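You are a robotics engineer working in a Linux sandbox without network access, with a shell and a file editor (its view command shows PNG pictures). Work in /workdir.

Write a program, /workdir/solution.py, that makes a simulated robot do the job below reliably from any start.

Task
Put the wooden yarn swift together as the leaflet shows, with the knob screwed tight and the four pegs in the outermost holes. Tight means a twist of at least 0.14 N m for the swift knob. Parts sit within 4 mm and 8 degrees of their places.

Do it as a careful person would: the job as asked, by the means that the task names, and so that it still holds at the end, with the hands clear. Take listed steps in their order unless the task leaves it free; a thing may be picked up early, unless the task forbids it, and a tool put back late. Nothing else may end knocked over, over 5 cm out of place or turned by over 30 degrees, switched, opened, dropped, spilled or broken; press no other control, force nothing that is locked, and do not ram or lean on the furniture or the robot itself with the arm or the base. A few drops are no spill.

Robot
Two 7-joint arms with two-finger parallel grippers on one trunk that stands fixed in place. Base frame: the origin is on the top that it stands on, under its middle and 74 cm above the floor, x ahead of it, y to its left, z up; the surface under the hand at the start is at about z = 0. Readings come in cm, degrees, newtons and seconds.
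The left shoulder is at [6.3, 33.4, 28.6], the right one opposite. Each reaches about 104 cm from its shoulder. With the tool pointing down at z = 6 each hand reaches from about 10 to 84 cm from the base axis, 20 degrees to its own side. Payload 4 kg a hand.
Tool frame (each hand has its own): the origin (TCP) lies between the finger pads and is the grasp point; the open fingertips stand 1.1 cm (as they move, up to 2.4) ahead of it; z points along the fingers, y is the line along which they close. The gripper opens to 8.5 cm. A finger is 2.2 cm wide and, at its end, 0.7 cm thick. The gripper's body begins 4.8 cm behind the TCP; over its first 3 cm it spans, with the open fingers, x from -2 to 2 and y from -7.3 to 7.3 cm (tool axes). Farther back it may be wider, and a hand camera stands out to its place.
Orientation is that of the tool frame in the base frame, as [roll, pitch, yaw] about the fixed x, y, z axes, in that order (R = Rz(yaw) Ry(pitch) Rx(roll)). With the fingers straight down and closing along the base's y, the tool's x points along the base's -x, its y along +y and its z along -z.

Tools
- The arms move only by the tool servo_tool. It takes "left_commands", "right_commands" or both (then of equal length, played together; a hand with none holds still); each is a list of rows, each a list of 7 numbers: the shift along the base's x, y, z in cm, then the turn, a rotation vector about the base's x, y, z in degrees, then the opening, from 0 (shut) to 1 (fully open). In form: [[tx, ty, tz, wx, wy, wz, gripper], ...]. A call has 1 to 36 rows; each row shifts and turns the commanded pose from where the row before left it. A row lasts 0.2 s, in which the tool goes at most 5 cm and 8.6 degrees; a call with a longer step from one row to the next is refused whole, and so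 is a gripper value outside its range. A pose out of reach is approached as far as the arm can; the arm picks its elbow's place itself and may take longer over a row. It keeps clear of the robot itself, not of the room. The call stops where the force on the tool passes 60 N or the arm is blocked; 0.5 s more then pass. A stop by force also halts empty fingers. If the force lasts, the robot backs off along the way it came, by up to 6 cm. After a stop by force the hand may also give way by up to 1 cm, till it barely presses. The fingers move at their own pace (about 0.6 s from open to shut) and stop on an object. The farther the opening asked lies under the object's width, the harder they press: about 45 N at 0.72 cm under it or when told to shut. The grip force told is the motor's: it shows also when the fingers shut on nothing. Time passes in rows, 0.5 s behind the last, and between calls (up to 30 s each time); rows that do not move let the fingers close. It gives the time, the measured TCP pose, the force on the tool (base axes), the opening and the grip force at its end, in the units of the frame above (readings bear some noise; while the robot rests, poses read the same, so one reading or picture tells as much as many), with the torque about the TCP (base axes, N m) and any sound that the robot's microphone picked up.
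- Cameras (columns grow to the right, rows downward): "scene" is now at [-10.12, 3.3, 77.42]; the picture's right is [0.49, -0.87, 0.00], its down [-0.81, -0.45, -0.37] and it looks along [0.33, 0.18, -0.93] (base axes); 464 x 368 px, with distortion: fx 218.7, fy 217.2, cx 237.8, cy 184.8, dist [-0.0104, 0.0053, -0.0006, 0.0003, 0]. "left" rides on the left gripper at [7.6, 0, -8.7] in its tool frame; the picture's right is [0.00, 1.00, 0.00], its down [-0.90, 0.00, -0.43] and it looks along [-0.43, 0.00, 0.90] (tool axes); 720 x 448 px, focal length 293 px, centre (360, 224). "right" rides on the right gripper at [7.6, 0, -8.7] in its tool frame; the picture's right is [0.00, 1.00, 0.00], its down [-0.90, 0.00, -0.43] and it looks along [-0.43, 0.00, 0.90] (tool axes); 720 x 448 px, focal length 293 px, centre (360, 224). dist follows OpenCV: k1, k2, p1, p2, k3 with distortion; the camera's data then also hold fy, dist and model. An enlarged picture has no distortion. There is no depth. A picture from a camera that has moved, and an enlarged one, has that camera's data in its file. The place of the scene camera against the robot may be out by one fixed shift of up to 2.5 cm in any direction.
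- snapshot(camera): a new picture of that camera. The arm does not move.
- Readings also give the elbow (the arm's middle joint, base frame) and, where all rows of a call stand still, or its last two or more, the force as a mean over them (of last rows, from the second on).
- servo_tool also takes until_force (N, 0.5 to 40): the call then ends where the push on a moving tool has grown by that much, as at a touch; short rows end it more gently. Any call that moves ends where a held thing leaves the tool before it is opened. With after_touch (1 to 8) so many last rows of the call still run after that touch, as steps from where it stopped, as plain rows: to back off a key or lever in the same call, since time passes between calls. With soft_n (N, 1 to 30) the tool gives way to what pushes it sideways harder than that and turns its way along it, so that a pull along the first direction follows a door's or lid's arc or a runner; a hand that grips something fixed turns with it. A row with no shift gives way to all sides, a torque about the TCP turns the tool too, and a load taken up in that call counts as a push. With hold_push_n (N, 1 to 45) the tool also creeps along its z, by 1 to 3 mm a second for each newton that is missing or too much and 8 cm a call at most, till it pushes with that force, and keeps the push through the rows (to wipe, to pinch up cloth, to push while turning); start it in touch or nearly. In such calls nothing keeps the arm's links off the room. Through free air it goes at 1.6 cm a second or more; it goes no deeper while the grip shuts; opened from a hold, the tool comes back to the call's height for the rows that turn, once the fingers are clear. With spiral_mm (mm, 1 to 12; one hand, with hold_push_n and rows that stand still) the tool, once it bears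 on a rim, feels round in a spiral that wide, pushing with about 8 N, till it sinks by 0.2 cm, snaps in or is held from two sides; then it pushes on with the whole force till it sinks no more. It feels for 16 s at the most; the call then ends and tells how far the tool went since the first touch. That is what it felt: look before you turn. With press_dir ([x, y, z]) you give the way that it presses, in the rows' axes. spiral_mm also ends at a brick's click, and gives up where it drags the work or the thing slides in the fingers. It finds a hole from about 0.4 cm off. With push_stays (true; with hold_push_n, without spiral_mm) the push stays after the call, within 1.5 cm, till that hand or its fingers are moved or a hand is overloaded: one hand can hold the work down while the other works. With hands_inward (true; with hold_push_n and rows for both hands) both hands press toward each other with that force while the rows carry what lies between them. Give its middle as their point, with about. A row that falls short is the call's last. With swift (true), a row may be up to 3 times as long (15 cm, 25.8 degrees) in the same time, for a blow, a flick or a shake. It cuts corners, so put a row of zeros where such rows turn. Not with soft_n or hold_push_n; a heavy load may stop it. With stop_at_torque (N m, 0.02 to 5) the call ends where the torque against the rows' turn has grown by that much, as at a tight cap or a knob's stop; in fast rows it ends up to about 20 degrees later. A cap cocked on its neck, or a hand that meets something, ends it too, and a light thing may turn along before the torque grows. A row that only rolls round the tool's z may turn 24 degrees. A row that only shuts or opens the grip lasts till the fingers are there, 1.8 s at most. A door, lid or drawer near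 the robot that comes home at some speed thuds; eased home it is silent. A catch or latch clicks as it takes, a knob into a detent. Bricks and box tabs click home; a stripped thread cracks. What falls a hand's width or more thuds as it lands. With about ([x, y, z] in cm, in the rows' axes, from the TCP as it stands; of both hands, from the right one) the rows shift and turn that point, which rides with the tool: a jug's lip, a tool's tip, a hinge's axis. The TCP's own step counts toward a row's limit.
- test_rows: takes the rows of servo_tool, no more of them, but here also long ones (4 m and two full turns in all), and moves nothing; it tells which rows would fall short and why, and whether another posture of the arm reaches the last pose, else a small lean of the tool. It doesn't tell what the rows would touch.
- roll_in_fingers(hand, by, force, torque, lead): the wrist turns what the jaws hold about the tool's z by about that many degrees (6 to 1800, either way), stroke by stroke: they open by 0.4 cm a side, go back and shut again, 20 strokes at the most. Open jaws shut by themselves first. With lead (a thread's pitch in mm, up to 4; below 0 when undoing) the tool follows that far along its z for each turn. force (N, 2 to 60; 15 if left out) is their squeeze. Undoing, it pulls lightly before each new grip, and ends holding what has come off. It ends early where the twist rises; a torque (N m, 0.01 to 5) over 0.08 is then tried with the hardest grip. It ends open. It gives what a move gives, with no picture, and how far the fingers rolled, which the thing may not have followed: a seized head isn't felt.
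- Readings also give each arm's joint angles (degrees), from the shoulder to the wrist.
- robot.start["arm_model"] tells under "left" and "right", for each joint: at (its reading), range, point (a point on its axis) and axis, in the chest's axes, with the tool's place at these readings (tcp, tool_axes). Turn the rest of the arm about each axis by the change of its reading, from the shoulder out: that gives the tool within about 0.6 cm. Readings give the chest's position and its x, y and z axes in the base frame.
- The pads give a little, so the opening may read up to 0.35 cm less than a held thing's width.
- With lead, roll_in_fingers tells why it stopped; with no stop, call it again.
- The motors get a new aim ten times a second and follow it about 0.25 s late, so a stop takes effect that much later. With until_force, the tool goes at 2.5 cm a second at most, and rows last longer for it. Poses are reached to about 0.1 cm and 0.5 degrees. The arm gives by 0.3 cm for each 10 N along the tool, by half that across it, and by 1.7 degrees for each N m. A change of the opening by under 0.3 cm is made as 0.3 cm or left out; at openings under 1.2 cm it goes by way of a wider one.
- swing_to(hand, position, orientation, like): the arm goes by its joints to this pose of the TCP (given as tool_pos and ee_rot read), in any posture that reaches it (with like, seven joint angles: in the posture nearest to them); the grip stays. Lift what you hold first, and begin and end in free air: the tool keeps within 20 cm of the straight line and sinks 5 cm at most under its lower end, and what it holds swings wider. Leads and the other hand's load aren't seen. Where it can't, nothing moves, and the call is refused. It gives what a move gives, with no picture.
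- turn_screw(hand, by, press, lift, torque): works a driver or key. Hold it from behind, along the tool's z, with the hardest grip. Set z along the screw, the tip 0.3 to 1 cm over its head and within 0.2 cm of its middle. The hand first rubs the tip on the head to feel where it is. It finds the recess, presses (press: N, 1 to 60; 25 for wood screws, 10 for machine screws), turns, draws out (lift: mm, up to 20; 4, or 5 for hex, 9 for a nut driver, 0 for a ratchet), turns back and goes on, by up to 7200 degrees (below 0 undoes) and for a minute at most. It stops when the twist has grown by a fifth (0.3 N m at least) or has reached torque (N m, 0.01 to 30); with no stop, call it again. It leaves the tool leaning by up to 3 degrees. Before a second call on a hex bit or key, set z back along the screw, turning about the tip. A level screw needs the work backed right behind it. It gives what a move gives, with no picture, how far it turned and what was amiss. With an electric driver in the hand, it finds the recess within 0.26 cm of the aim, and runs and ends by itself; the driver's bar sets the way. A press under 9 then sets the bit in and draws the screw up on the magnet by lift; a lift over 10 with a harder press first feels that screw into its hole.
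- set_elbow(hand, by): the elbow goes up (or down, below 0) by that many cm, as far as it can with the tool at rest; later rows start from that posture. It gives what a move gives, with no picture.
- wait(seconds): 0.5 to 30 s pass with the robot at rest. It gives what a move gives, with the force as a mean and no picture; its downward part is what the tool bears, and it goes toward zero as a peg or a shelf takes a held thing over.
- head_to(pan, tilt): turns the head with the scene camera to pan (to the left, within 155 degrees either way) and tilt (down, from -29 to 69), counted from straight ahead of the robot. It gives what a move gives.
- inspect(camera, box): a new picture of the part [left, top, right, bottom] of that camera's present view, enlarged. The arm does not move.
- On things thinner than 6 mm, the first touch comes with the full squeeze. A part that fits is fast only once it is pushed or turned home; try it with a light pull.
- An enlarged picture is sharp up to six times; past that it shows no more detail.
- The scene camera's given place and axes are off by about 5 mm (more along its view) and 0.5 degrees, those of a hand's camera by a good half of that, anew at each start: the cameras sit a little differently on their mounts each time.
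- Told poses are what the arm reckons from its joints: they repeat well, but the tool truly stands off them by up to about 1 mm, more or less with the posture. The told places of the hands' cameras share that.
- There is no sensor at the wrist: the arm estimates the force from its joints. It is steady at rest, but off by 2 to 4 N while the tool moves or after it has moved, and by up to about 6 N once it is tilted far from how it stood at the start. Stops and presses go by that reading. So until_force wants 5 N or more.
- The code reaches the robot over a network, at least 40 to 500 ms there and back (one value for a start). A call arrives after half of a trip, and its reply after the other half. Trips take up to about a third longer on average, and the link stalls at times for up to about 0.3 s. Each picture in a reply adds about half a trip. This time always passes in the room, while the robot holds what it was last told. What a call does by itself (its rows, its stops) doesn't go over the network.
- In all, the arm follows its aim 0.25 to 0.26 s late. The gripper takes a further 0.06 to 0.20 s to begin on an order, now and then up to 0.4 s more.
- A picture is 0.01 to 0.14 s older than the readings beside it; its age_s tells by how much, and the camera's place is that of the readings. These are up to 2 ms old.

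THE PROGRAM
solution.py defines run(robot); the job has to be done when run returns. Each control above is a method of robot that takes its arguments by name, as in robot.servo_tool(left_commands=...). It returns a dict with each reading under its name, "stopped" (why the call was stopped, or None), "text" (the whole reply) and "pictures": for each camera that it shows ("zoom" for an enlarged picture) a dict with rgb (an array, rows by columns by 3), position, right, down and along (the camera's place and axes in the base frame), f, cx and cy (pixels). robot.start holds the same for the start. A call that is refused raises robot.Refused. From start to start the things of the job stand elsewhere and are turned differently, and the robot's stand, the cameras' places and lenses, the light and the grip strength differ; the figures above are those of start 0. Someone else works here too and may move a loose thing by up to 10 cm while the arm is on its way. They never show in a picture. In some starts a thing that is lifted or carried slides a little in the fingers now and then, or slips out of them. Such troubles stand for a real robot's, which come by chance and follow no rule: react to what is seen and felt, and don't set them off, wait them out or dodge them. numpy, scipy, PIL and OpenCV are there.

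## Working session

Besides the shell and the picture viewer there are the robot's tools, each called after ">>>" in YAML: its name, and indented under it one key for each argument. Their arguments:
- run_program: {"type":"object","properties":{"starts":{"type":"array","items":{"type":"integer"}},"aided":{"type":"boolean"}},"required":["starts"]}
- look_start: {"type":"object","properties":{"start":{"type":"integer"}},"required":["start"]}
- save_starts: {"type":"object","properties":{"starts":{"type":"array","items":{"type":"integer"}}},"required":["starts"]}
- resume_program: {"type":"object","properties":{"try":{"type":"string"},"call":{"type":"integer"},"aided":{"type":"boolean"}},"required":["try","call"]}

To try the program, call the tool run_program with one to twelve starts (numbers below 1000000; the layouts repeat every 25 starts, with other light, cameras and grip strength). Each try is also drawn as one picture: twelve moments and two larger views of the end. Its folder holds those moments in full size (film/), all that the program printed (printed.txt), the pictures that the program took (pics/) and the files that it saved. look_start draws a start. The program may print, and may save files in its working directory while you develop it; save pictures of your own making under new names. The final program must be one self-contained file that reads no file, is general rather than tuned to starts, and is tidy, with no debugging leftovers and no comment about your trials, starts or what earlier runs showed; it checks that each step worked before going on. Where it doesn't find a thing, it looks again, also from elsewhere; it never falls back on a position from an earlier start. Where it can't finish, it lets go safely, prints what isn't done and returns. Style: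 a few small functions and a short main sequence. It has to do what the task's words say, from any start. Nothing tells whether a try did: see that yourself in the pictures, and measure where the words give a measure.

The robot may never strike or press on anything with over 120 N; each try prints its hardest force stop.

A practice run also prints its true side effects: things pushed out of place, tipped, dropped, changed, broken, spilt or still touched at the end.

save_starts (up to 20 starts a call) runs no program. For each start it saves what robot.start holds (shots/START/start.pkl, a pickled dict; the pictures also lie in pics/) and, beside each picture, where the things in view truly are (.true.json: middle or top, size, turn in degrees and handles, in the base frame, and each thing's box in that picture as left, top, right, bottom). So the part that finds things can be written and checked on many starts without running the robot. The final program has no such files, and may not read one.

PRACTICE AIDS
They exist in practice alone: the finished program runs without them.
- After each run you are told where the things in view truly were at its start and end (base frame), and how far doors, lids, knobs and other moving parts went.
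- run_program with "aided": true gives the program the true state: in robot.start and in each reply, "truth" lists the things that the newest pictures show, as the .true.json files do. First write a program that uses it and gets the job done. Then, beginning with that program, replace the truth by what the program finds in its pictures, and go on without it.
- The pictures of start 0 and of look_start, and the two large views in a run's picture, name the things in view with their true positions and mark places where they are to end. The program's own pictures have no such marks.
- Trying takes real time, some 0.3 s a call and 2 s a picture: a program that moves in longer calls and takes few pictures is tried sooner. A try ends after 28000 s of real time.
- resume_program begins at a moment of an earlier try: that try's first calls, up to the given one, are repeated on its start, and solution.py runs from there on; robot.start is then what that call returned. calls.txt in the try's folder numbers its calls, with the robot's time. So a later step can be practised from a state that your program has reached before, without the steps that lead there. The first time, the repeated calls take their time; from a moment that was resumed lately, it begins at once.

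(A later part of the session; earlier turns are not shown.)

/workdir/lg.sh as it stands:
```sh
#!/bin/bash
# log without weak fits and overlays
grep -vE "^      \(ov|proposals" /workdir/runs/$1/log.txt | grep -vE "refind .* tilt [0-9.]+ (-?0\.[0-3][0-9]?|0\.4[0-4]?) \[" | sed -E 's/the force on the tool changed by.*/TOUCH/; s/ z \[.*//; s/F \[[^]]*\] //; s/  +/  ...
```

```bash
cd /workdir; cat stress.py; ./lg.sh 043_start212 170 | grep -n "" | awk -F: '$1>0' | sed -n '/== lower arm/,$p' | cut -c1-190 | head -150
```

```text
plain_run = run
def run(robot):
    global TRIES
    TRIES = 5
    rng = np.random.default_rng(int(robot.start['pictures']['scene']['rgb'].sum()))
    DROPS.update({'knob': [int(rng.integers(4, 12))], 'peg': [int(rng.integers(5, 12)) for _ in range(2)]})
    name = ['collar', 'washer', 'cross foot', 'lower arm', 'upper arm'][rng.integers(5)]
    DROPS[name] = [int(rng.integers(4, 9 if name in ('collar', 'washer') else 16))]
    note('DROPS', DROPS)
    plain_run(robot)
163:== lower arm
164: . l servo 246.8 [26.48 45.92 23.01] q [-82. 37. -84. 111. 29. 87. 148.] w 8.51 
165: . l servo 248.1 [29.49 54.06 22.93] q [-81. 44. -78. 99. 36. 94. 156.] w 8.51 
166: refind lower arm [18.61 57.71 0.81] yaw 2.0 tilt 0.0 0.83 [0.01 0.01 0.01] | true [18.7, 57.6, 1.7] yaw 2.0 tilt 180
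167: refind lower arm [18.11 57.89 0.01] yaw 1.9 tilt 0.0 0.47 [-0.35 -0.04 0.01] | true [18.7, 57.6, 1.7] yaw 2.0 tilt 180
168: refind lower arm [18.91 51.07 0.81] yaw 2.0 tilt 0.0 0.86 [-0.08 -0.03 0.01] | true [18.9, 51.0, 1.7] yaw 2.0 tilt 0
169: refind lower arm [19.08 51.18 0.01] yaw 1.9 tilt 0.0 0.47 [0.21 0.02 0.01] | true [18.9, 51.0, 1.7] yaw 2.0 tilt 0
170: grip lower arm heading 2 lean 22 fitting_grips 0.5
171: . l servo 258.8 [23.58 51.21 8.17] q [-76. 54. -70. 123. 53. 76. 151.] w 5.24 
172: refind lower arm [18.82 51.06 0.83] yaw 2.0 tilt 0.0 0.79 [-0.09 -0.01 0.02] | true [18.9, 51.0, 1.7] yaw 2.0 tilt 0
173: confirmed 0.79
174: . l servo 260.1 [23.43 51.22 7.68] q [-76. 55. -69. 123. 54. 75. 150.] w 5.24 
175: . l servo 262.8 [23.46 51.24 3.69] q [-74. 59. -64. 124. 60. 71. 147.] w 5.24 
176: . l servo 264.5 [23.45 51.24 3.68] q [-74. 59. -64. 124. 60. 71. 147.] w 3.38 
177: carry spare 2.9 [[19.5, 51.0, 0.0], [19.5, 45.0, 0.0], [19.5, 39.0, -24.0], [22.5, 33.0, -48.0], [22.5, 27.0, -66.0], [22.5, 21.0, -72.0], [21.0, 15.0, -90.0]]
178: . l servo 266.3 [23.99 49.6 14.89] q [-80. 46. -77. 119. 43. 81. 154.] w 0.0 stopped in row 5 (left hand): the held thing left the tool; the commanded pose is now the me
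179:TROUBLE left hand: the lower arm slipped out
180: . r servo 267.6 [ 27.03 -26.02 21.97] q [-36. 43. -92. 115. 31. 87. 135.] w 8.47 
181: . r swing 268.4 [ 27.03 -26.02 21.97] q [-36. 43. -92. 115. 31. 87. 135.] w 8.47 
182: . l servo 270.1 [28.02 56. 22.04] q [-84. 44. -75. 98. 35. 94. 155.] w 0.0 
183: . l swing 270.9 [27.99 56. 22.01] q [-84. 44. -75. 98. 35. 94. 155.] w 0.0 
184: . l servo 275.1 [24.53 10.97 22.96] q [ -9. 35. -74. 106. 18. 77. 118.] w 8.51 
185: . l servo 276.4 [27.51 19.1 22.99] q [-26. 34. -78. 109. 20. 80. 129.] w 8.51 
186: . l servo 279.8 [27.9 56.03 21.98] q [-83. 44. -74. 98. 35. 93. 156.] w 8.51 
187: . l swing 280.6 [28.04 55.96 21.98] q [-83. 43. -73. 98. 34. 93. 156.] w 8.51 
188: confirmed 0.00
189:NOT SEATED
190: . r servo 286.2 [24.47 11.06 22.99] q [ 24. 47. -63. 80. 21. 77. 87.] w 8.47 
191: . r servo 288.3 [27.6 19.01 23.14] q [ 35. 54. -58. 58. 24. 86. 89.] w 8.47 
192: refind cross foot [17.65 15.45 0.01] yaw 0.1 tilt 0.0 0.73 [ 0.03 -0.08 0.01] | true [17.7, 15.5, 3.9] yaw -90.0 tilt 0
193: confirmed 0.73
194: . r servo 292.8 [ 26.93 -26.04 21.93] q [-36. 42. -90. 115. 30. 86. 136.] w 8.47 
195: . r swing 293.6 [ 27.09 -26.03 22.05] q [-36. 42. -91. 115. 30. 86. 136.] w 8.47 
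196:== lower arm
197: . l servo 295.4 [26.46 46.04 23. ] q [-82. 35. -81. 111. 27. 86. 151.] w 8.51 
198: . l servo 296.7 [29.53 54.06 22.98] q [-81. 42. -76. 99. 34. 92. 158.] w 8.51 
199: . l servo 298.1 [20.96 54.95 23.01] q [-99. 40. -86. 110. 36. 92. 162.] w 8.51 
200: refind lower arm [18.57 57.7 0.83] yaw 2.0 tilt 0.0 0.82 [-0.05 0.1 0.03] | true [18.7, 57.6, 1.7] yaw 2.0 tilt 180
201: refind lower arm [19.06 57.9 0.01] yaw 1.7 tilt 0.0 0.45 [0.51 0.12 0.01] | true [18.7, 57.6, 1.7] yaw 2.0 tilt 180
202: refind lower arm [18.63 57.66 0.99] yaw 2.0 tilt 0.2 0.88 [ 0.06 -0.04 0.16] | true [18.7, 57.6, 1.7] yaw 2.0 tilt 180
203: refind lower arm [20.13 49.76 0.83] yaw 0.1 tilt 0.0 0.84 [-0.1 -0.04 0.03] | true [20.2, 49.7, 1.7] yaw 0.0 tilt 0
204: refind lower arm [20.51 49.66 0.01] yaw 0.1 tilt 0.0 0.46 [ 0.32 -0.12 0.01] | true [20.2, 49.7, 1.7] yaw 0.0 tilt 0
205: refind lower arm [20.15 49.76 0.94] yaw 0.1 tilt 0.4 0.88 [ 0.03 -0. 0.1 ] | true [20.2, 49.7, 1.7] yaw 0.0 tilt 0
206: grip lower arm heading 0 lean 22 fitting_grips 0.5
207: . l servo 328.8 [24.8 49.72 8.2 ] q [-73. 54. -70. 122. 52. 76. 150.] w 5.24 
208: refind lower arm [20.16 49.71 0.86] yaw -0.0 tilt 0.0 0.82 [ 0.03 -0.05 0.02] | true [20.2, 49.7, 1.7] yaw 0.0 tilt 0
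209: confirmed 0.82
210: . l servo 330.3 [24.8 49.73 7.73] q [-73. 55. -70. 123. 53. 75. 149.] w 5.24 
211: . l servo 333.1 [24.79 49.72 3.76] q [-70. 59. -65. 124. 59. 71. 145.] w 5.24 
212: . l servo 334.6 [24.78 49.73 3.76] q [-70. 59. -65. 124. 59. 71. 145.] w 3.38 
213: carry spare 3.3 [[19.5, 49.5, 0.0], [19.5, 43.5, -12.0], [21.0, 37.5, -30.0], [22.5, 31.5, -54.0], [22.5, 25.5, -66.0], [22.5, 19.5, -78.0]]
214: . l servo 340.8 [21.32 10.79 14.94] q [ 18. 51. -79. 114. 45. 86. 151.] w 3.38 
215: . l servo 341.6 [21.29 10.86 12.67] q [ 19. 53. -77. 116. 47. 83. 149.] w 3.38 
216: refind lower arm [21.24 15.33 9.88] yaw -89.9 tilt 0.3 0.95 [ 0.03 -0.12 0.07] | true [21.3, 15.4, 10.6] yaw -90.0 tilt 0
217: confirmed 0.95
218: refind stud [17.67 15.38 -0. ] yaw -89.9 tilt 0.0 0.85 [ 0.02 -0.06 -0. ] 
219: . l servo 343.4 [17.66 10.94 12.2 ] q [ 24. 52. -77. 119. 46. 80. 143.] w 3.38 
220: . l servo 344.1 [17.71 10.86 11.03] q [ 25. 54. -75. 120. 47. 79. 143.] w 3.38 
221: . l servo 347.9 [17.7 10.82 9.76] q [ 26. 55. -74. 120. 49. 78. 142.] w 3.38 stopped in row 16 (left hand): TOUCH
222: . l servo 348.7 [17.69 10.85 10.1 ] q [ 25. 55. -74. 120. 48. 78. 142.] w 3.38 
223: . l servo 350.6 [17.69 10.83 9.76] q [ 26. 55. -74. 120. 49. 78. 142.] w 3.38 stopped in row 6 (left hand): TOUCH
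224: . l servo 351.4 [17.68 10.83 10.03] q [ 25. 55. -74. 120. 48. 78. 142.] w 3.38 
225: . l servo 353.3 [17.68 10.81 9.75] q [ 26. 55. -74. 120. 49. 78. 142.] w 3.38 stopped in row 7 (left hand): TOUCH
226: . l servo 354.1 [17.75 10.9 10.03] q [ 25. 54. -74. 120. 49. 78. 142.] w 3.38 
227: . l servo 356.2 [17.69 10.93 9.74] q [ 26. 55. -74. 120. 49. 77. 141.] w 3.38 stopped in row 7 (left hand): TOUCH
228: . l servo 357.0 [17.61 10.89 10.02] q [ 26. 54. -74. 120. 48. 78. 141.] w 3.38 
229: . l servo 358.9 [17.61 10.83 9.75] q [ 26. 55. -74. 120. 49. 77. 141.] w 3.38 stopped in row 7 (left hand): TOUCH
230: . l servo 359.8 [17.73 10.8 10.05] q [ 25. 55. -74. 120. 48. 78. 142.] w 3.38 
231: . l servo 361.7 [17.71 10.77 9.72] q [ 26. 55. -74. 120. 49. 78. 142.] w 3.38 stopped in row 7 (left hand): TOUCH
232: . l servo 362.6 [17.62 10.95 10.03] q [ 25. 54. -74. 120. 48. 77. 142.] w 3.38 
233: . l servo 364.5 [17.59 10.96 9.74] q [ 26. 55. -74. 120. 49. 77. 141.] w 3.38 stopped in row 7 (left hand): TOUCH
234: . l servo 365.3 [17.58 10.8 10.02] q [ 26. 54. -74. 120. 48. 78. 142.] w 3.38 
235: . l servo 367.2 [17.61 10.79 9.75] q [ 26. 55. -74. 120. 49. 77. 141.] w 3.38 stopped in row 6 (left hand): TOUCH
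236: . l servo 368.0 [17.78 10.95 10.03] q [ 25. 54. -74. 120. 48. 78. 142.] w 3.38 
237: . l servo 369.9 [17.74 10.93 9.74] q [ 26. 55. -74. 120. 49. 77. 142.] w 3.38 stopped in row 7 (left hand): TOUCH
238: . l servo 370.8 [17.6 10.91 10.01] q [ 26. 54. -74. 120. 48. 77. 142.] w 3.38 
239: . l servo 372.6 [17.61 10.91 9.76] q [ 26. 55. -74. 120. 49. 77. 141.] w 3.38 stopped in row 6 (left hand): TOUCH
240: . l servo 373.4 [17.69 10.82 10.08] q [ 25. 54. -74. 120. 48. 77. 142.] w 3.38 
241: . l servo 375.4 [17.69 10.79 9.77] q [ 25. 55. -74. 120. 49. 77. 142.] w 3.38 stopped in row 7 (left hand): TOUCH
242: . l servo 376.4 [17.71 10.95 10.03] q [ 25. 55. -74. 120. 48. 78. 142.] w 3.38 
243: . l servo 378.4 [17.68 10.98 9.71] q [ 25. 55. -74. 120. 49. 77. 142.] w 3.38 stopped in row 7 (left hand): TOUCH
244: . l servo 379.4 [17.6 10.81 10.02] q [ 25. 54. -74. 120. 48. 77. 142.] w 3.38 
245: . l servo 381.3 [17.61 10.83 9.72] q [ 26. 55. -74. 120. 48. 77. 142.] w 3.38 stopped in row 7 (left hand): TOUCH
246: . l servo 382.1 [17.73 10.84 10.05] q [ 26. 54. -74. 120. 48. 78. 142.] w 3.38 
247: . l servo 384.1 [17.73 10.81 9.72] q [ 26. 55. -73. 120. 49. 77. 142.] w 3.38 stopped in row 7 (left hand): TOUCH
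248: left 1.99
249: . l servo 385.3 [17.65 10.95 12.66] q [ 24. 52. -77. 119. 45. 80. 144.] w 3.38 
250: . l servo 386.2 [21.26 10.95 12.68] q [ 19. 53. -77. 116. 47. 83. 149.] w 3.38 
251: refind lower arm [21.24 15.44 9.9 ] yaw -89.9 tilt 0.3 0.98 [0.01 0.01 0.06] | true [21.3, 15.5, 10.6] yaw -90.0 tilt 0
252: confirmed 0.98
253: refind stud [17.59 15.41 0. ] yaw -89.9 tilt 0.0 0.93 [-0.06 -0.03 0. ] 
254: . l servo 387.9 [17.58 10.91 12.11] q [ 24. 52. -76. 119. 46. 79. 143.] w 3.38 
255: . l servo 388.7 [17.54 11.01 11.05] q [ 24. 53. -76. 120. 47. 78. 143.] w 3.38 
256: . l servo 393.5 [17.61 10.94 8.94] q [ 26. 55. -73. 121. 50. 76. 141.] w 3.38 
257: pecks 0
258: . l servo 394.3 [17.57 10.89 8.87] q [ 26. 55. -73. 121. 50. 76. 141.] w 3.38 
259: . l servo 396.7 [17.59 10.94 7.83] q [ 27. 56. -71. 121. 51. 75. 140.] w 3.38 
260: left 0.15
261: . l servo 398.1 [17.58 10.92 7.83] q [ 27. 56. -71. 121. 51. 75. 140.] w 5.17 
262: . l servo 399.1 [17.58 10.94 11.65] q [ 25. 52. -76. 120. 46. 79. 143.] w 5.17 
263: . l servo 400.3 [17.52 10.93 15.4 ] q [ 22. 49. -80. 117. 42. 83. 146.] w 5.17 
264: . l servo 403.9 [24.5 11. 22.95] q [-10. 35. -75. 106. 18. 76. 118.] w 8.51 
265: . l servo 405.2 [27.43 19.06 22.95] q [-26. 35. -79. 110. 20. 80. 128.] w 8.51 
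266: . l servo 408.6 [27.91 56.02 21.94] q [-84. 45. -75. 98. 36. 94. 155.] w 8.51 
267: . l swing 409.5 [28. 56. 21.97] q [-84. 45. -75. 98. 36. 94. 154.] w 8.51 
268: refind lower arm [17.5 15.45 5.02] yaw -89.8 tilt 0.2 0.83 [-0.15 0. 0.12] | true [17.6, 15.5, 5.8] yaw -90.0 tilt 0
269: confirmed 0.83
270: proud 0.12 tilt 0.2
271:== upper arm
272: . l servo 414.2 [26.46 45.98 23.02] q [-83. 37. -84. 111. 29. 86. 149.] w 8.51 
273: . l servo 415.6 [29.53 54.1 22.94] q [-81. 44. -78. 99. 36. 94. 157.] w 8.51 
274: refind upper arm [18.59 57.69 0.82] yaw 2.0 tilt 0.0 0.86 [0.04 0.11 0.02] | true [18.7, 57.6, 1.7] yaw 2.0 tilt 180
275: refind upper arm [19. 57.91 0.01] yaw 1.8 tilt 0.0 0.46 [0.59 0.11 0.01] | true [18.7, 57.6, 1.7] yaw 2.0 tilt 180
276: grip upper arm heading 2 lean 22 fitting_grips 0.5
277: . l servo 425.1 [23.24 57.8 8.16] q [-83. 57. -69. 116. 57. 81. 161.] w 5.24 
278: refind upper arm [18.63 57.62 0.85] yaw 2.1 tilt 0.0 0.73 [ 0.05 -0.07 0.03] | true [18.7, 57.6, 1.7] yaw 2.0 tilt 180
279: confirmed 0.73
280: . l servo 426.5 [23.31 57.7 7.75] q [-83. 57. -69. 116. 57. 80. 161.] w 5.24 
281: . l servo 429.3 [23.3 57.78 3.66] q [-81. 61. -64. 117. 62. 76. 158.] w 5.24 
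282: . l servo 431.0 [23.29 57.78 3.66] q [-81. 61. -65. 118. 63. 76. 157.] w 3.38 
283: carry spare 1.0 [[18.0, 57.0, 0.0], [24.0, 52.5, 18.0], [30.0, 51.0, 18.0], [33.0, 45.0, 36.0], [33.0, 39.0, 36.0], [27.0, 33.0, 36.0], [21.0, 27.0, 30.0], [18.0, 21.0, 
284: DROPPING upper arm
285: . l servo 437.2 [36.78 46.23 14.8 ] q [-65. 50. -68. 100. 34. 80. 131.] w 0.0 
286:TROUBLE left hand: the upper arm slipped out
287: . r servo 438.5 [ 26.97 -26.03 22.04] q [-36. 42. -91. 115. 30. 86. 136.] w 8.47 
288: . r swing 439.3 [ 26.97 -26.02 22.04] q [-36. 42. -91. 115. 30. 86. 136.] w 8.47 
289: . l servo 441.4 [28.01 55.99 22.03] q [-84. 45. -76. 98. 36. 94. 154.] w 0.0 
290: . l swing 442.2 [27.99 56.02 22.02] q [-84. 45. -76. 98. 36. 94. 154.] w 0.0 
291: . l servo 446.4 [24.47 10.97 22.98] q [ -9. 35. -75. 106. 18. 77. 118.] w 8.51 
292: . l servo 447.9 [27.51 19.08 22.97] q [-26. 35. -79. 109. 20. 80. 128.] w 8.51 
293: . l servo 451.4 [28. 56.02 21.95] q [-84. 44. -74. 98. 35. 94. 155.] w 8.51 
294: . l swing 452.2 [28. 55.98 21.96] q [-83. 44. -74. 98. 35. 93. 156.] w 8.51 
295: confirmed 0.00
296:NOT SEATED
297: . r servo 457.5 [24.49 11. 23.03] q [ 24. 46. -62. 80. 20. 76. 88.] w 8.47 
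298: . r servo 458.9 [27.47 19.04 22.97] q [ 36. 54. -58. 58. 23. 86. 89.] w 8.47 
299: confirmed 0.38
300: . r servo 466.4 [20.49 -4.06 22.97] q [ 10. 42. -77. 99. 24. 83. 117.] w 8.47 
301: . r servo 468.1 [23.51 4.05 23. ] q [ 23. 49. -70. 82. 28. 90. 118.] w 8.47 
302: confirmed 0.39
303: . r servo 475.1 [12.49 10.99 23.05] q [ 29. 37. -62. 95. 14. 61. 69.] w 8.47 
304: . r servo 476.6 [15.5 18.99 22.94] q [ 39. 45. -57. 77. 18. 70. 70.] w 8.47 
305: confirmed 0.36
306: . r servo 482.9 [22.58 17.05 23.05] q [ 32. 46. -57. 74. 19. 73. 77.] w 8.47 
307: . r servo 484.4 [25.46 25.02 22.96] q [ 44. 56. -53. 51. 22. 84. 80.] w 8.47 
308: confirmed 0.35
309: . r servo 493.4 [ 27.02 -25.96 21.96] q [-37. 39. -88. 115. 29. 84. 139.] w 8.47 
310: . r swing 494.2 [ 27.05 -25.99 22.05] q [-36. 39. -88. 115. 28. 85. 139.] w 8.47 
311: . l servo 495.5 [27.98 55.98 22.04] q [-83. 44. -74. 98. 35. 93. 156.] w 8.51 
312: . l swing 496.3 [27.98 55.98 22.04] q [-83. 44. -74. 98. 35. 93. 156.] w 8.51 
```

```bash
cd /workdir; grep -nE "refind|proposals|\(ov" runs/043_start212/log.txt | tail -28 | cut -c1-220; cat dev.py | head -40; ls runs/043_start212 | grep -v ov0 | head
```

```text
346:   refind upper arm [18.59 57.69  0.82] yaw 2.0 tilt 0.0 0.86 [0.04 0.11 0.02] | true [18.7, 57.6, 1.7] yaw 2.0 tilt 180 z [0.8, 2.6]
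347:      (ov055)
348:   refind upper arm [19.   57.91  0.01] yaw 1.8 tilt 0.0 0.46 [0.59 0.11 0.01] | true [18.7, 57.6, 1.7] yaw 2.0 tilt 180 z [0.8, 2.6]
349:      (ov056)
352:   refind upper arm [18.63 57.62  0.85] yaw 2.1 tilt 0.0 0.73 [ 0.05 -0.07  0.03] | true [18.7, 57.6, 1.7] yaw 2.0 tilt 180 z [0.8, 2.6]
353:      (ov057)
370:   refind upper arm [17.29 15.42  3.39] yaw -0.2 tilt 0.0 0.27 [-0.22 -0.02 -1.51] | true [17.6, 15.5, 6.1] yaw -86.0 tilt 10 z [1.9, 10.3]
371:      (ov058)
376:   refind lower arm [17.39 15.    4.9 ] yaw -87.8 tilt 0.0 0.38 [-0.11 -0.45  0.  ] | true [17.6, 15.5, 6.1] yaw -86.0 tilt 10 z [1.9, 10.3]
377:      (ov059)
379:   proposals lower arm [(0.53, array([17.41, 15.41,  4.9 ])), (0.17, array([33.21, 42.81,  4.9 ])), (0.14, array([18.21, -4.79,  4.9 ]))]
380:   refind lower arm [17.39 15.01  4.9 ] yaw -87.8 tilt 0.0 0.38 [-0.02 -0.4   0.  ] | true [17.6, 15.5, 6.1] yaw -86.0 tilt 10 z [1.9, 10.3]
381:      (ov060)
384:   refind lower arm [17.47 16.52  4.9 ] yaw -86.4 tilt 0.0 0.39 [-0.03  1.07  0.  ] | true [17.6, 15.5, 6.1] yaw -86.0 tilt 10 z [1.9, 10.3]
385:      (ov061)
387:   proposals lower arm [(0.18, array([17.41, 15.62,  4.9 ])), (0.07, array([19.21, -5.78,  4.9 ])), (0.05, array([26.41, 12.42,  4.9 ]))]
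388:   refind lower arm [17.47 16.51  4.9 ] yaw -86.4 tilt 0.0 0.39 [0.07 0.9  0.  ] | true [17.6, 15.5, 6.1] yaw -86.0 tilt 10 z [1.9, 10.3]
389:      (ov062)
392:   refind lower arm [17.6  15.22  4.9 ] yaw -83.7 tilt 0.0 0.36 [ 0.1  -0.23 -0.  ] | true [17.6, 15.5, 6.1] yaw -86.0 tilt 10 z [1.9, 10.3]
393:      (ov063)
395:   proposals lower arm [(0.29, array([17.63, 15.35,  4.9 ])), (0.12, array([32.63, 43.55,  4.9 ])), (0.08, array([15.43, 39.15,  4.9 ]))]
396:   refind lower arm [17.61 15.18  4.9 ] yaw -83.7 tilt 0.0 0.36 [-0.02 -0.17 -0.  ] | true [17.6, 15.5, 6.1] yaw -86.0 tilt 10 z [1.9, 10.3]
397:      (ov064)
400:   refind lower arm [17.39 15.5   4.9 ] yaw -87.2 tilt 0.0 0.35 [-0.11  0.06 -0.  ] | true [17.6, 15.5, 6.1] yaw -86.0 tilt 10 z [1.9, 10.3]
401:      (ov065)
403:   proposals lower arm [(0.48, array([17.38, 15.54,  4.9 ])), (0.29, array([32.78, 43.94,  4.9 ])), (0.14, array([18.38, -5.46,  4.9 ]))]
404:   refind lower arm [17.4  15.43  4.9 ] yaw -87.2 tilt 0.0 0.36 [ 0.01 -0.11  0.  ] | true [17.6, 15.5, 6.1] yaw -86.0 tilt 10 z [1.9, 10.3]
405:      (ov066)
import pickle, glob, numpy as np, cv2, json, sys
src=''.join(open(f).read() for f in sorted(glob.glob('/workdir/src/*.py')))
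NOLOG=1; exec(src)
np.set_printoptions(precision=2,suppress=True,linewidth=200)
def survey(n): return pickle.load(open(f'/workdir/runs/009_start{n}/survey.pkl','rb'))
def rgb(lab): return np.uint8(np.clip(cv2.cvtColor(np.nan_to_num(lab).astype(np.float32),cv2.COLOR_Lab2RGB)*255,0,255))
def save(name,im): cv2.imwrite('/workdir/pics/'+name,im[...,::-1] if im.ndim==3 else im)
def loadpic(path):
    d=json.load(open(path.replace('.png','.json'))); d['rgb']=cv2.imread(path)[...,::-1].copy(); return d
def calviews(pics):
    g=colour_cast(pics); V=[View(p,np.zeros(6),g) for p in pics]; m=calibrate(V); return V,m,g
def show(t):
    t=np.nan_to_num(t); g=np.ones(t.shape[:2]); c=np.dstack([np.exp(t[...,1]),g,np.exp(-t[...,2])]); c*=(np.exp(t[...,0])/c.mean(-1))[...,None]
    return np.uint8(np.clip(c*115-8,0,255))
def draw(view,items,k=1):
    im=cv2.resize(show(view.tint),None,fx=k,fy=k,interpolation=cv2.INTER_CUBIC)
    for part,pose in items:
        e=part.edges(pose.local(view.eye))
        for p in view.pixel(pose.place(e[:,:3])):
            if abs(p).max()<3000: cv2.circle(im,tuple(np.int32(np.rint(((p+.5)*k-.5)*16))),10,(0,255,255),-1,cv2.LINE_AA,4)
    return im

def err(p,ts):
    t=min(ts,key=lambda t:np.linalg.norm(p.at[:2]-t['centre'][:2])); return np.array([*(p.at[:2]-t['centre'][:2]),p.at[2]-t['foot_top_z'][0]]), round(wrap(p.yaw-t['yaw'],180),1)
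PARTS={p.name:p for p in (FOOT,CROSS_FOOT,LOWER_ARM,UPPER_ARM,COLLAR,WASHER,KNOB,STUD,PEG_HOLE,PEG)}
def ov(run,n):
    name,vs,gat,gax,slack,pat,pax,truth=pickle.load(open(f'/workdir/runs/{run}/ov{n:03d}.pkl','rb'))
    views=[View({**p,'rgb':cv2.imdecode(p['rgb'],1)},m,c) for p,m,c in vs]
    return PARTS.get(name,name),views,Pose(gat,gax),slack,Pose(pat,pax),truth
def dots(view,items,k=2,box=None):
    im=cv2.resize(np.ascontiguousarray(view.picture['rgb']),None,fx=k,fy=k,interpolation=cv2.INTER_CUBIC)
    for part,pose,col in items:
        e=part.edges(pose.local(view.eye))
        for p in view.pixel(pose.place(e[:,:3])):
            if abs(p).max()<3000: cv2.circle(im,tuple(np.int32(np.rint(((p+.5)*k-.5)*16)).tolist()),14,col,-1,cv2.LINE_AA,4)
    return im if box is None else im[box[1]*k:box[3]*k,box[0]*k:box[2]*k]
calls.txt
film
film.png
log.txt
pics
printed.txt
solution.py
```

```bash
cd /workdir; ./lg.sh 043_start205 200 | sed -E 's/ q \[[^]]*\]//' | head -120 | cut -c1-170; cat runs/043_start205/printed.txt
```

```text
DROPS {'knob': [11], 'peg': [9, 11], 'washer': [6]}
 . l servo 1.3 [32.77 72.3 38.96] w 8.51 
 . r servo 2.1 [36.31 -9.8 39.05] w 8.51 
 . l swing 16.6 [29.96 42. 36.03] w 8.51 
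 . r swing 21.7 [ 26.04 -24.96 34.02] w 8.51 
 . l servo 23.3 [25.98 49.98 23.97] w 8.51 
 . l servo 25.3 [29.02 40. 17.99] w 8.51 
 . l servo 28.1 [27.03 19.98 21.99] w 8.51 
 . l servo 30.2 [27.03 15.96 14.99] w 8.51 
left mount [ 0.03 0.04 0.26 -0.2 0.15 0.13] (np.float64(0.007252848022849534), [100, 123, 109, 108, 95, 142])
 . l servo 35.0 [28.04 56.11 21.96] w 8.51 
 . l swing 36.0 [27.95 56.04 21.97] w 8.51 
 . r servo 37.9 [ 21.94 -12.03 24.94] w 8.51 
 . r servo 40.2 [27. -3.05 23.98] w 8.51 
 . r servo 43.9 [26.96 7. 24.04] w 8.51 
 . r servo 46.5 [26.99 13.05 15.01] w 8.51 
right mount [ 0.36 0.17 0.18 0.21 -0.06 -0.2 ] (np.float64(0.01017789798404678), [86, 92, 138, 77, 111, 114])
found leaflet [40.6 17.6 0. ] yaw 2.0 tilt 0.0 0.89 
== swift foot
 . r servo 51.9 [24.48 10.93 23. ] w 8.51 
 . r servo 53.5 [27.42 19.03 22.96] w 8.51 
 refind swift foot [16.84 13.91 0.01] yaw -72.5 tilt 0.0 0.77 [-0.01 -0.06 0.01] | true [16.9, 14.0, 3.9] yaw -73.0 tilt 0
 grip swift foot heading 45 lean 0 fitting_grips 0.5
 . r servo 59.0 [16.8 13.85 11.86] w 2.55 
 confirmed 0.00
TROUBLE the swift foot is not where it was expected
 . r servo 60.9 [16.8 13.85 11.86] w 4.37 
 . r servo 62.0 [16.79 13.81 15.9 ] w 4.37 
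 . r servo 65.5 [ 26.98 -26. 22.08] w 4.37 
 . r swing 66.4 [ 26.99 -25.96 21.98] w 4.37 
 . l servo 68.0 [28.01 55.92 21.98] w 8.51 
 . l swing 68.9 [27.98 56.03 22. ] w 8.51 
 . r servo 72.6 [24.43 11.02 23.01] w 8.51 
 . r servo 74.2 [27.51 19.02 22.99] w 8.51 
 . r servo 78.2 [ 27. -26.04 22.06] w 8.51 
 . r swing 79.2 [ 27.02 -26.02 21.97] w 8.51 
 refind swift foot [16.39 15.52 -0. ] yaw -90.0 tilt 0.0 0.62 [-1.61 0.02 -0. ] | true [26.0, 13.9, 3.9] yaw -73.0 tilt 0
 confirmed 0.00
NOT SEATED
== swift foot
 . r servo 83.3 [24.45 11.07 22.97] w 8.51 
 . r servo 84.8 [27.5 18.95 22.95] w 8.51 
 . r servo 86.6 [18.96 19.9 23. ] w 8.51 
 refind swift foot [26.01 13.86 0. ] yaw -72.9 tilt 0.0 0.76 [0.06 0.07 0. ] | true [26.0, 13.9, 3.9] yaw -73.0 tilt 0
 refind swift foot [25.84 13.73 0.79] yaw -72.8 tilt 0.0 0.76 [ 0.04 -0.16 -0.01] | true [26.0, 13.9, 3.9] yaw -73.0 tilt 0
 refind swift foot [25.66 13.57 2.2 ] yaw -72.1 tilt 0.0 0.46 [ 0.14 -0.49 -0. ] | true [26.0, 13.9, 3.9] yaw -73.0 tilt 0
 refind swift foot [25.88 13.82 0.35] yaw -72.4 tilt 2.0 0.8 [ 0.04 0.1 -0.45] | true [26.0, 13.9, 3.9] yaw -73.0 tilt 0
 grip swift foot heading 45 lean 0 fitting_grips 0.5
 . r servo 100.8 [25.95 13.74 12.72] w 2.69 
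 refind swift foot [25.63 14.21 0.79] yaw -72.8 tilt 0.0 0.66 [-0.21 0.48 -0. ] | true [26.0, 13.9, 3.9] yaw -73.0 tilt 0
 confirmed 0.22
TROUBLE the swift foot is not where it was expected
 . r servo 102.6 [25.94 13.74 12.74] w 4.49 
 . r servo 103.7 [25.9 13.73 16.72] w 4.49 
 . r servo 107.2 [ 26.96 -26.02 22.01] w 4.49 
 . r swing 108.2 [ 26.99 -25.96 22.01] w 4.49 
 . l servo 109.6 [28.02 55.94 21.99] w 8.51 
 . l swing 110.5 [28.02 55.95 22. ] w 8.51 
 . r servo 114.2 [24.5 11.03 22.99] w 8.49 
 . r servo 116.1 [27.55 18.95 22.96] w 8.49 
 . r servo 120.1 [ 27.02 -26.05 22.03] w 8.49 
 . r swing 121.0 [ 27.02 -26.04 22.03] w 8.49 
 refind swift foot [16.41 17.19 0. ] yaw -90.0 tilt 0.0 0.62 [-1.59 1.69 0. ] | true [26.0, 13.9, 3.9] yaw -73.0 tilt 0
 confirmed 0.00
NOT SEATED
== swift foot
 . r servo 125.1 [24.42 11.01 22.99] w 8.49 
 . r servo 126.7 [27.5 19.04 23.02] w 8.49 
 . r servo 128.3 [19.03 20. 23.03] w 8.49 
 refind swift foot [26.04 13.88 0. ] yaw -72.9 tilt 0.0 0.76 [0.06 0.03 0. ] | true [26.0, 13.9, 3.9] yaw -73.0 tilt 0
 refind swift foot [25.86 13.66 0.8 ] yaw -72.7 tilt 0.0 0.69 [ 0.04 -0.28 -0. ] | true [26.0, 13.9, 3.9] yaw -73.0 tilt 0
 refind swift foot [25.55 13.57 2.2 ] yaw -72.9 tilt 0.0 0.49 [ 0.01 -0.54 -0. ] | true [26.0, 13.9, 3.9] yaw -73.0 tilt 0
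 refind swift foot [25.99 13.87 0.03] yaw -72.9 tilt 1.3 0.77 [-0.05 -0.01 0.02] | true [26.0, 13.9, 3.9] yaw -73.0 tilt 0
 grip swift foot heading 45 lean 0 fitting_grips 0.5
 . r servo 144.2 [26.03 13.87 11.91] w 2.6 
 refind swift foot [25.95 13.84 -0. ] yaw -72.8 tilt 0.0 0.92 [-0.08 -0.04 -0. ] | true [26.0, 13.9, 3.9] yaw -73.0 tilt 0
 confirmed 0.92
 . r servo 145.7 [25.94 13.81 11.36] w 2.6 
 . r servo 148.5 [26.01 13.84 7.38] w 2.6 
 . r servo 149.8 [25.99 13.75 7.32] w 0.81 
 . r servo 150.7 [25.9 13.83 8.13] w 0.81 
 . r servo 152.4 [17.99 15.45 8.38] w 0.81 
 . r servo 154.4 [17.97 15.51 7.33] w 0.81 
 . r servo 156.0 [17.96 15.5 7.34] w 2.65 
 . r servo 157.3 [17.99 15.49 11.17] w 2.65 
 . r servo 158.8 [17.97 15.53 15.44] w 2.65 
 . r servo 162.2 [24.5 10.96 23.05] w 8.51 
 . r servo 164.1 [27.49 18.99 22.87] w 8.51 
 . r servo 168.1 [ 26.99 -26.01 22.02] w 8.51 
 . r swing 169.0 [ 27. -25.97 22.03] w 8.51 
 refind swift foot [17.93 15.43 0.01] yaw -90.0 tilt 0.0 0.78 [-0.07 -0.07 0.01] | true [18.0, 15.5, 3.9] yaw -90.0 tilt 0
 confirmed 0.78
 proud 0.01 tilt 0.0
== cross foot
 . l servo 171.7 [26.47 46.06 23.03] w 8.51 
 . l servo 173.5 [29.48 54.05 22.97] w 8.51 
 refind cross foot [19.36 46.04 0.8 ] yaw -3.7 tilt 0.0 0.76 [0.03 0.02 0. ] | true [19.3, 46.1, 1.9] yaw -3.0 tilt 180
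 refind cross foot [19.54 45.95 0. ] yaw -4.0 tilt 0.0 0.53 [0.33 0.01 0. ] | true [19.3, 46.1, 1.9] yaw -3.0 tilt 180
 grip cross foot heading -4 lean 22 fitting_grips 0.5
 . l servo 183.8 [24.23 45.58 8.14] w 6.23 
 refind cross foot [19.33 46.05 0.8 ] yaw -3.4 tilt 0.0 0.92 [-0.03 0.01 -0.01] | true [19.3, 46.1, 1.9] yaw -3.0 tilt 180
 confirmed 0.92
 . l servo 185.4 [24.19 45.77 7.6 ] w 6.23 
 . l servo 188.1 [24.24 45.81 3.66] w 6.23 
 . l servo 189.9 [24.22 45.78 3.66] w 4.39 
 carry spare 3.6 [[19.5, 46.5, -6.0], [25.5, 45.0, 6.0], [28.5, 39.0, 30.0], [27.0, 33.0, 36.0], [24.0, 27.0, 24.0], [19.5, 21.0, 6.0]]
 . l servo 195.8 [22.8 19.04 14.85] w 4.39 
 . l servo 196.7 [22.8 19.04 12.6 ] w 4.39 
 refind cross foot [18. 19.07 9.71] yaw 0.3 tilt 0.4 0.94 [ 0.04 0.01 -0.08] | true [17.9, 19.0, 10.9] yaw 0.0 tilt 180
 confirmed 0.94
 refind stud [18.08 15.55 0. ] yaw 0.0 tilt 0.0 0.87 [0.15 0.12 0. ] 
 refind swift foot [18.06 15.55 -0.05] yaw -90.1 tilt 0.0 0.77 [-0.02 0. -0.05] | true [18.0, 15.5, 3.9] yaw -90.0 tilt 0
 confirmed 0.77
 . l servo 198.8 [22.97 15.5 12.28] w 4.39 
 . l servo 199.9 [22.93 15.55 10.08] w 4.39 
 . l servo 204.2 [22.96 15.57 8.55] w 4.39 stopped in row 18 (left hand): TOUCH
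 . l servo 205.1 [22.97 15.58 8.87] w 4.39 
 . l servo 207.1 [22.96 15.58 8.54] w 4.39 stopped in row 7 (left hand): TOUCH
 . l servo 208.0 [22.97 15.52 8.83] w 4.39 
 . l servo 210.4 [22.96 15.5 8.11] w 4.39 
swift foot: the swift foot is not where it was expected
swift foot: the swift foot is not where it was expected
washer: right hand: the washer slipped out
washer: the fingers missed the washer
washer: the fingers missed the washer
washer: right hand: stopped in row 1 (right hand): the held thing left the tool; the commanded pose is now the measured one
washer: right hand: stopped in row 1 (right hand): the force on the tool passed its limit at 60 N (the readings are from after the stop); the commanded pose is now the measured one
Stopped: the washer is not in its place. Not done: washer, lower arm, upper arm, knob, peg, peg, peg, peg
```

```bash
cd /workdir; python3 - <<'P'
import glob,re,os
for f in sorted(glob.glob('runs/*/log.txt')):
    L=open(f).read().split('\n'); last=-99; step=''
    for i,l in enumerate(L):
        if l.startswith('== '): step=l; last=-99
        if 'DROPPING' in l: last=i
        if l.startswith('TROUBLE') and ('slipped' in l or 'left the tool' in l) and last<0:
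            print(f.split('/')[1],step,'|',re.sub(r' q \[[^]]*\]| F \[[^]]*\]','',L[i-1]).strip()[:110])
P
ls runs | wc -l; ls -d runs/*/log.txt | wc -l
```

```text
026_start1 == peg | . r servo 626.9 [20.25 -8.89 20.49] w 0.0 stopped in row 8 (right hand): the held thing left the tool; the com
030_start7 == lower arm | . l servo 435.4 [26.82 39.08 14.83] w 0.0 stopped in row 10 (left hand): the held thing left the tool; the com
030_start7 == lower arm | . l servo 500.0 [26.71 42.02 14.77] w 0.0 stopped in row 4 (left hand): the held thing left the tool; the comm
031_start6 == peg | . r servo 2373.0 [29.48  4.07 15.78] w 0.0 stopped in row 11 (right hand): the held thing left the tool; the c
040_start104 == cross foot | . l servo 110.3 [26.3  46.92 14.9 ] w 0.0 stopped in row 6 (left hand): the held thing left the tool; the comm
040_start109 == upper arm | . l servo 420.9 [28.82 54.07 14.91] w 0.0 stopped in row 7 (left hand): the held thing left the tool; the comm
043_start205 == washer | . r servo 518.7 [ 8.33 -5.3   3.08] w 0.0 stopped in row 1 (right hand): the held thing left the tool; the com
043_start208 == lower arm | . l servo 419.2 [25.62 50.72 14.97] w 0.0 stopped in row 6 (left hand): the held thing left the tool; the comm
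043_start212 == lower arm | . l servo 266.3 [23.99 49.6  14.89] w 0.0 stopped in row 5 (left hand): the held thing left the tool; the comm
80
64
```

```bash
cd /workdir; ./lg.sh 043_start205 200 | sed -E 's/ q \[[^]]*\]//' | sed -n '/== washer/,$p' | grep -vE "swing|w 8\.[45]" | cut -c1-170 | head -120
```

```text
== washer
 refind washer [ 7.88 -20.91 2.9 ] yaw 0.0 tilt 0.0 0.79 [ 0.02 0.01 -0. ] | true [7.9, -20.8, 3.2] yaw -82.0 tilt 0
 refind washer [ 7.56 -21.18 2.1 ] yaw -0.0 tilt 0.0 0.6 [ 0.1 -0. 0. ] | true [7.9, -20.8, 3.2] yaw -82.0 tilt 0
 refind peg [ 18.1 -11.32 0.5 ] yaw 0.0 tilt 0.0 0.79 [ 0.04 -0.01 -0. ] | true [18.1, -11.2, 5.6] yaw -82.0 tilt 0
 refind peg [ 24.72 -18.45 0.5 ] yaw -0.0 tilt 0.0 0.71 [ 0.06 -0.03 0. ] | true [24.7, -18.4, 5.6] yaw -82.0 tilt 0
 refind peg [ 23.55 -10.53 0.5 ] yaw 0.0 tilt 0.0 0.71 [ 0.09 -0.02 -0. ] | true [23.6, -10.4, 5.6] yaw -82.0 tilt 0
 refind peg [ 19.28 -19.25 0.5 ] yaw -0.0 tilt 0.0 0.71 [ 0.12 -0.03 0. ] | true [19.3, -19.2, 5.6] yaw -82.0 tilt 0
 grip washer heading 60 lean 37 fitting_grips 0.5
 . r servo 303.9 [ 8.35 -20.33 9.39] w 6.23 
 refind washer [ 7.89 -20.9 2.9 ] yaw 60.0 tilt 0.0 0.97 [ 0.01 0. -0. ] | true [7.9, -20.8, 3.2] yaw -82.0 tilt 0
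 . r servo 305.3 [ 8.19 -20.23 8.93] w 6.23 
 . r servo 308.0 [ 8.22 -20.27 4.96] w 6.23 
 . r servo 310.0 [ 8.24 -20.26 4.97] w 4.32 
 DROPPING washer
 . r servo 314.4 [19.73 -5.66 15.52] w 0.0 
TROUBLE right hand: the washer slipped out
 . r servo 316.9 [ 26.95 -25.99 22. ] w 0.0 
NOT SEATED
 refind cross foot [18.05 15.36 0.01] yaw -0.2 tilt 0.0 0.67 [-0.12 -0.06 0.01] | true [18.1, 15.5, 1.1] yaw 0.0 tilt 180
 confirmed 0.67
== washer
 refind washer [ 8.54 -5.48 0. ] yaw -0.0 tilt 0.0 0.7 [-0.05 0.04 0. ] | true [8.6, -5.5, 0.3] yaw -161.0 tilt 180
 refind washer [ 8.8 -5.6 0.8] yaw 0.0 tilt 0.0 0.65 [-0.12 0.06 -0. ] | true [8.6, -5.5, 0.3] yaw -161.0 tilt 180
 refind washer [ 8.6 -5.52 0.09] yaw 0.0 tilt 2.6 0.74 [ 0.06 -0.04 0.09] | true [8.6, -5.5, 0.3] yaw -161.0 tilt 180
 refind peg [ 24.72 -18.44 0.51] yaw -0.0 tilt 0.0 0.75 [ 0.03 -0.02 0.01] | true [24.7, -18.4, 5.6] yaw -82.0 tilt 0
 refind peg [ 18.15 -11.28 0.5 ] yaw 0.0 tilt 0.0 0.8 [ 0.06 -0.06 0. ] | true [18.2, -11.2, 5.6] yaw -87.0 tilt 0
 refind peg [ 23.56 -10.52 0.5 ] yaw 0.0 tilt 0.0 0.73 [0.07 0. 0. ] | true [23.6, -10.4, 5.6] yaw -82.0 tilt 0
 refind peg [ 19.28 -19.24 0.5 ] yaw -0.0 tilt 0.0 0.68 [ 0.09 -0.02 0. ] | true [19.3, -19.2, 5.6] yaw -82.0 tilt 0
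 unreachable [ 8.73 -4.77 2. ] right hand would fall short: row 3 (row 3: the arm would meet the robot's body; short by 5.5 cm and 0.0 degrees; no clear posture reaches t
 unreachable [ 8.54 -4.74 2. ] right hand would fall short: row 3 (row 3: the arm would meet the robot's body; short by 6.8 cm and 0.0 degrees; no clear posture reaches t
 unreachable [ 8.35 -4.77 2. ] right hand would fall short: row 5, 6 (row 5: the arm would meet the robot's body; short by 4.1 cm and 70.0 degrees; no clear posture reach
 unreachable [ 8.17 -4.84 2. ] right hand would fall short: row 5, 6 (row 5: the arm would meet the robot's body; short by 3.7 cm and 60.0 degrees; no clear posture reach
 unreachable [ 8.67 -5. 2.05] right hand would fall short: row 3 (row 3: the arm would meet the robot's body; short by 5.2 cm and 0.0 degrees; no clear posture reaches th
 unreachable [ 8.54 -4.98 2.05] right hand would fall short: row 3 (row 3: the arm would meet the robot's body; short by 5.5 cm and 0.0 degrees; no clear posture reaches 
 unreachable [ 8.41 -5. 2.05] right hand would fall short: row 6 (row 6: the arm would meet the robot's body; short by 2.2 cm and 0.0 degrees; no clear posture reaches th
 unreachable [ 8.29 -5.05 2.05] right hand would fall short: row 6 (row 6: the arm would meet the robot's body; short by 2.1 cm and 0.0 degrees; no clear posture reaches 
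 unreachable [ 8.62 -5.19 2.01] right hand would fall short: row 3 (row 3: the arm would meet the robot's body; short by 5.2 cm and 0.0 degrees; no clear posture reaches 
 unreachable [ 8.54 -5.18 2.01] right hand would fall short: row 3 (row 3: the arm would meet the robot's body; short by 4.1 cm and 0.0 degrees; no clear posture reaches 
 grip washer heading -255 lean 15 fitting_grips 0.5
 . r servo 366.9 [ 8.44 -5.34 12.68] w 6.21 
 . r servo 368.4 [ 8.49 -5.34 7.08] w 6.21 
 refind washer [ 8.56 -5.52 0.01] yaw 105.0 tilt 0.0 0.95 [ 0.02 -0.04 0. ] | true [8.6, -5.5, 0.3] yaw -161.0 tilt 180
 . r servo 370.0 [ 8.51 -5.27 6.66] w 6.21 
 . r servo 372.9 [ 8.45 -5.3 2.57] w 6.21 
 . r servo 374.8 [ 8.43 -5.06 3.07] w 0.0 
TROUBLE the fingers missed the washer
 . r servo 376.6 [ 8.41 -5.05 3.11] w 1.79 
 . r servo 377.7 [ 8.48 -5.29 6.57] w 1.79 
 . r servo 385.8 [ 25.61 -24.36 21.23] w 1.79 
 . r servo 387.3 [ 27.19 -26.15 21.78] w 1.79 
NOT SEATED
 refind cross foot [18.05 15.4 0. ] yaw -0.1 tilt 0.0 0.67 [0. 0.04 0. ] | true [18.1, 15.5, 1.1] yaw 0.0 tilt 180
 confirmed 0.67
== washer
 refind washer [ 8.34 -5.59 0. ] yaw -0.0 tilt 0.0 0.72 [-0.03 0.04 0. ] | true [8.4, -5.5, 0.3] yaw -162.0 tilt 180
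 refind washer [ 8.6 -5.68 0.8 ] yaw 0.0 tilt 0.0 0.65 [-0.12 0.09 -0. ] | true [8.4, -5.5, 0.3] yaw -162.0 tilt 180
 refind washer [ 8.37 -5.61 0. ] yaw 0.0 tilt 2.8 0.76 [ 0.03 -0.02 0. ] | true [8.4, -5.5, 0.3] yaw -162.0 tilt 180
 refind peg [ 24.71 -18.45 0.5 ] yaw -0.0 tilt 0.0 0.75 [ 0.04 -0.02 0. ] | true [24.7, -18.4, 5.6] yaw -82.0 tilt 0
 refind peg [ 18.14 -11.29 0.5 ] yaw -0.0 tilt 0.0 0.81 [ 0.07 -0.06 0. ] | true [18.2, -11.2, 5.6] yaw -87.0 tilt 0
 refind peg [ 23.56 -10.53 0.5 ] yaw 0.0 tilt 0.0 0.66 [0.09 0. 0. ] | true [23.6, -10.4, 5.6] yaw -82.0 tilt 0
 refind peg [ 19.27 -19.25 0.5 ] yaw -0.0 tilt 0.0 0.69 [ 0.1 -0.02 0. ] | true [19.3, -19.2, 5.6] yaw -82.0 tilt 0
 unreachable [ 8.53 -4.87 2. ] right hand would fall short: row 3 (row 3: the arm would meet the robot's body; short by 5.9 cm and 0.0 degrees; no clear posture reaches t
 unreachable [ 8.15 -4.87 2. ] right hand would fall short: row 4, 5, 6 (row 4: the arm would meet the robot's body; short by 0.3 cm and 6.0 degrees; no clear posture rea
 unreachable [ 7.97 -4.95 2. ] right hand would fall short: row 5, 6 (row 5: the arm would meet the robot's body; short by 3.7 cm and 59.0 degrees; no clear posture reach
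 unreachable [ 8.47 -5.1 2.05] right hand would fall short: row 3 (row 3: the arm would meet the robot's body; short by 5.5 cm and 0.0 degrees; no clear posture reaches t
 unreachable [ 8.34 -5.09 2.05] right hand would fall short: row 3 (row 3: the arm would meet the robot's body; short by 5.3 cm and 0.0 degrees; no clear posture reaches 
 unreachable [ 8.21 -5.1 2.05] right hand would fall short: row 6 (row 6: the arm would meet the robot's body; short by 2.1 cm and 0.0 degrees; no clear posture reaches t
 unreachable [ 8.09 -5.15 2.05] right hand would fall short: row 6 (row 6: the arm would meet the robot's body; short by 2.1 cm and 0.0 degrees; no clear posture reaches 
 unreachable [ 8.42 -5.3 2.01] right hand would fall short: row 3 (row 3: the arm would meet the robot's body; short by 5.3 cm and 0.0 degrees; no clear posture reaches t
 unreachable [ 8.34 -5.29 2.01] right hand would fall short: row 3 (row 3: the arm would meet the robot's body; short by 3.9 cm and 0.0 degrees; no clear posture reaches 
 grip washer heading -255 lean 15 fitting_grips 0.5
 . r servo 438.2 [ 8.43 -5.37 12.72] w 6.21 
 . r servo 439.7 [ 8.42 -5.36 7.12] w 6.21 
 refind washer [ 8.39 -5.59 0.01] yaw 105.0 tilt 0.0 0.98 [ 0.05 -0. 0. ] | true [8.4, -5.5, 0.3] yaw -162.0 tilt 180
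 . r servo 441.1 [ 8.44 -5.32 6.67] w 6.21 
 . r servo 444.0 [ 8.3 -5.31 2.56] w 6.21 
 . r servo 445.5 [ 8.23 -5.08 3.08] w 0.0 
TROUBLE the fingers missed the washer
 . r servo 447.2 [ 8.2 -5.05 3.12] w 1.79 
 . r servo 448.3 [ 8.35 -5.31 6.64] w 1.79 
 . r servo 456.8 [ 25.43 -24.43 21.19] w 1.79 
 . r servo 458.4 [ 27.02 -26.18 21.73] w 1.79 
NOT SEATED
 refind cross foot [18.07 15.41 0.01] yaw -0.0 tilt 0.0 0.65 [0.02 0.01 0.01] 
 confirmed 0.65
== washer
 refind washer [ 8.55 -5.67 0. ] yaw -0.0 tilt 0.0 0.73 [0.02 0.03 0. ] 
 refind washer [ 8.8 -5.77 0.8 ] yaw 0.0 tilt 0.0 0.64 [-0.07 0.07 -0. ] 
 refind washer [ 8.58 -5.69 0.03] yaw 0.0 tilt 2.5 0.76 [ 0.04 -0.03 0.03] 
 refind peg [ 18.15 -11.28 0.5 ] yaw -0.0 tilt 0.0 0.82 [0.02 0.02 0. ] 
 refind peg [ 24.72 -18.44 0.5 ] yaw -0.0 tilt 0.0 0.72 [ 0.09 -0.04 0. ] 
 refind peg [ 23.56 -10.52 0.5 ] yaw 0.0 tilt 0.0 0.7 [ 0.02 -0.02 0. ] 
 refind peg [ 19.28 -19.24 0.5 ] yaw -0.0 tilt 0.0 0.67 [ 0.15 -0.04 -0. ] 
 unreachable [ 8.74 -4.95 2. ] right hand would fall short: row 3 (row 3: the arm would meet the robot's body; short by 5.3 cm and 0.0 degrees; no clear posture reaches t
 unreachable [ 8.55 -4.93 2. ] right hand would fall short: row 3 (row 3: the arm would meet the robot's body; short by 6.5 cm and 0.0 degrees; no clear posture reaches t
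 unreachable [ 8.36 -4.95 2. ] right hand would fall short: row 4, 5, 6 (row 4: the arm would meet the robot's body; short by 0.3 cm and 5.0 degrees; no clear posture rea
 unreachable [ 8.18 -5.03 2. ] right hand would fall short: row 5, 6 (row 5: the arm would meet the robot's body; short by 3.7 cm and 59.0 degrees; no clear posture reach
 unreachable [ 8.68 -5.19 2.05] right hand would fall short: row 3 (row 3: the arm would meet the robot's body; short by 5.2 cm and 0.0 degrees; no clear posture reaches 
 unreachable [ 8.55 -5.17 2.05] right hand would fall short: row 3 (row 3: the arm would meet the robot's body; short by 5.0 cm and 0.0 degrees; no clear posture reaches 
 unreachable [ 8.42 -5.19 2.05] right hand would fall short: row 6 (row 6: the arm would meet the robot's body; short by 2.2 cm and 0.0 degrees; no clear posture reaches 
 unreachable [ 8.3 -5.24 2.05] right hand would fall short: row 6 (row 6: the arm would meet the robot's body; short by 2.1 cm and 0.0 degrees; no clear posture reaches t
 unreachable [ 8.62 -5.38 2.01] right hand would fall short: row 3 (row 3: the arm would meet the robot's body; short by 5.1 cm and 0.0 degrees; no clear posture reaches 
 unreachable [ 8.55 -5.37 2.01] right hand would fall short: row 3 (row 3: the arm would meet the robot's body; short by 3.4 cm and 0.0 degrees; no clear posture reaches 
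 grip washer heading -255 lean 15 fitting_grips 0.5
 . r servo 510.7 [ 8.39 -5.44 12.74] w 6.23 
 . r servo 512.5 [ 8.42 -5.4 7.15] w 6.23 
 refind washer [ 8.55 -5.7 0.01] yaw 105.0 tilt 0.0 0.94 [-0. -0.04 0. ] 
 . r servo 513.9 [ 8.42 -5.36 6.61] w 6.23 
 . r servo 516.6 [ 8.43 -5.39 2.68] w 6.23 
 . r servo 518.7 [ 8.33 -5.3 3.08] w 0.0 stopped in row 1 (right hand): the held thing left the tool; the commanded pose is now the measured one
TROUBLE right hand: stopped in row 1 (right hand): the held thing left the tool; the commanded pose is now the measured one
 . r servo 519.8 [ 8.32 -5.29 3.11] w 1.79 
 . r servo 520.9 [ 8.31 -5.3 7.05] w 1.79 
 . r servo 529.0 [ 25.46 -24.42 21.43] w 1.79 
 . r servo 530.5 [ 27.06 -26.16 21.96] w 1.79 
NOT SEATED
 refind cross foot [18.04 15.34 0.01] yaw -0.2 tilt 0.0 0.66 [-0.03 -0.08 0.01] | true [18.1, 15.5, 1.1] yaw 0.0 tilt 180
 confirmed 0.66
== washer
 refind washer [ 8.87 -5.72 0. ] yaw -0.0 tilt 0.0 0.72 [-0.02 0.07 0. ] | true [8.9, -5.7, 0.3] yaw -163.0 tilt 180
```

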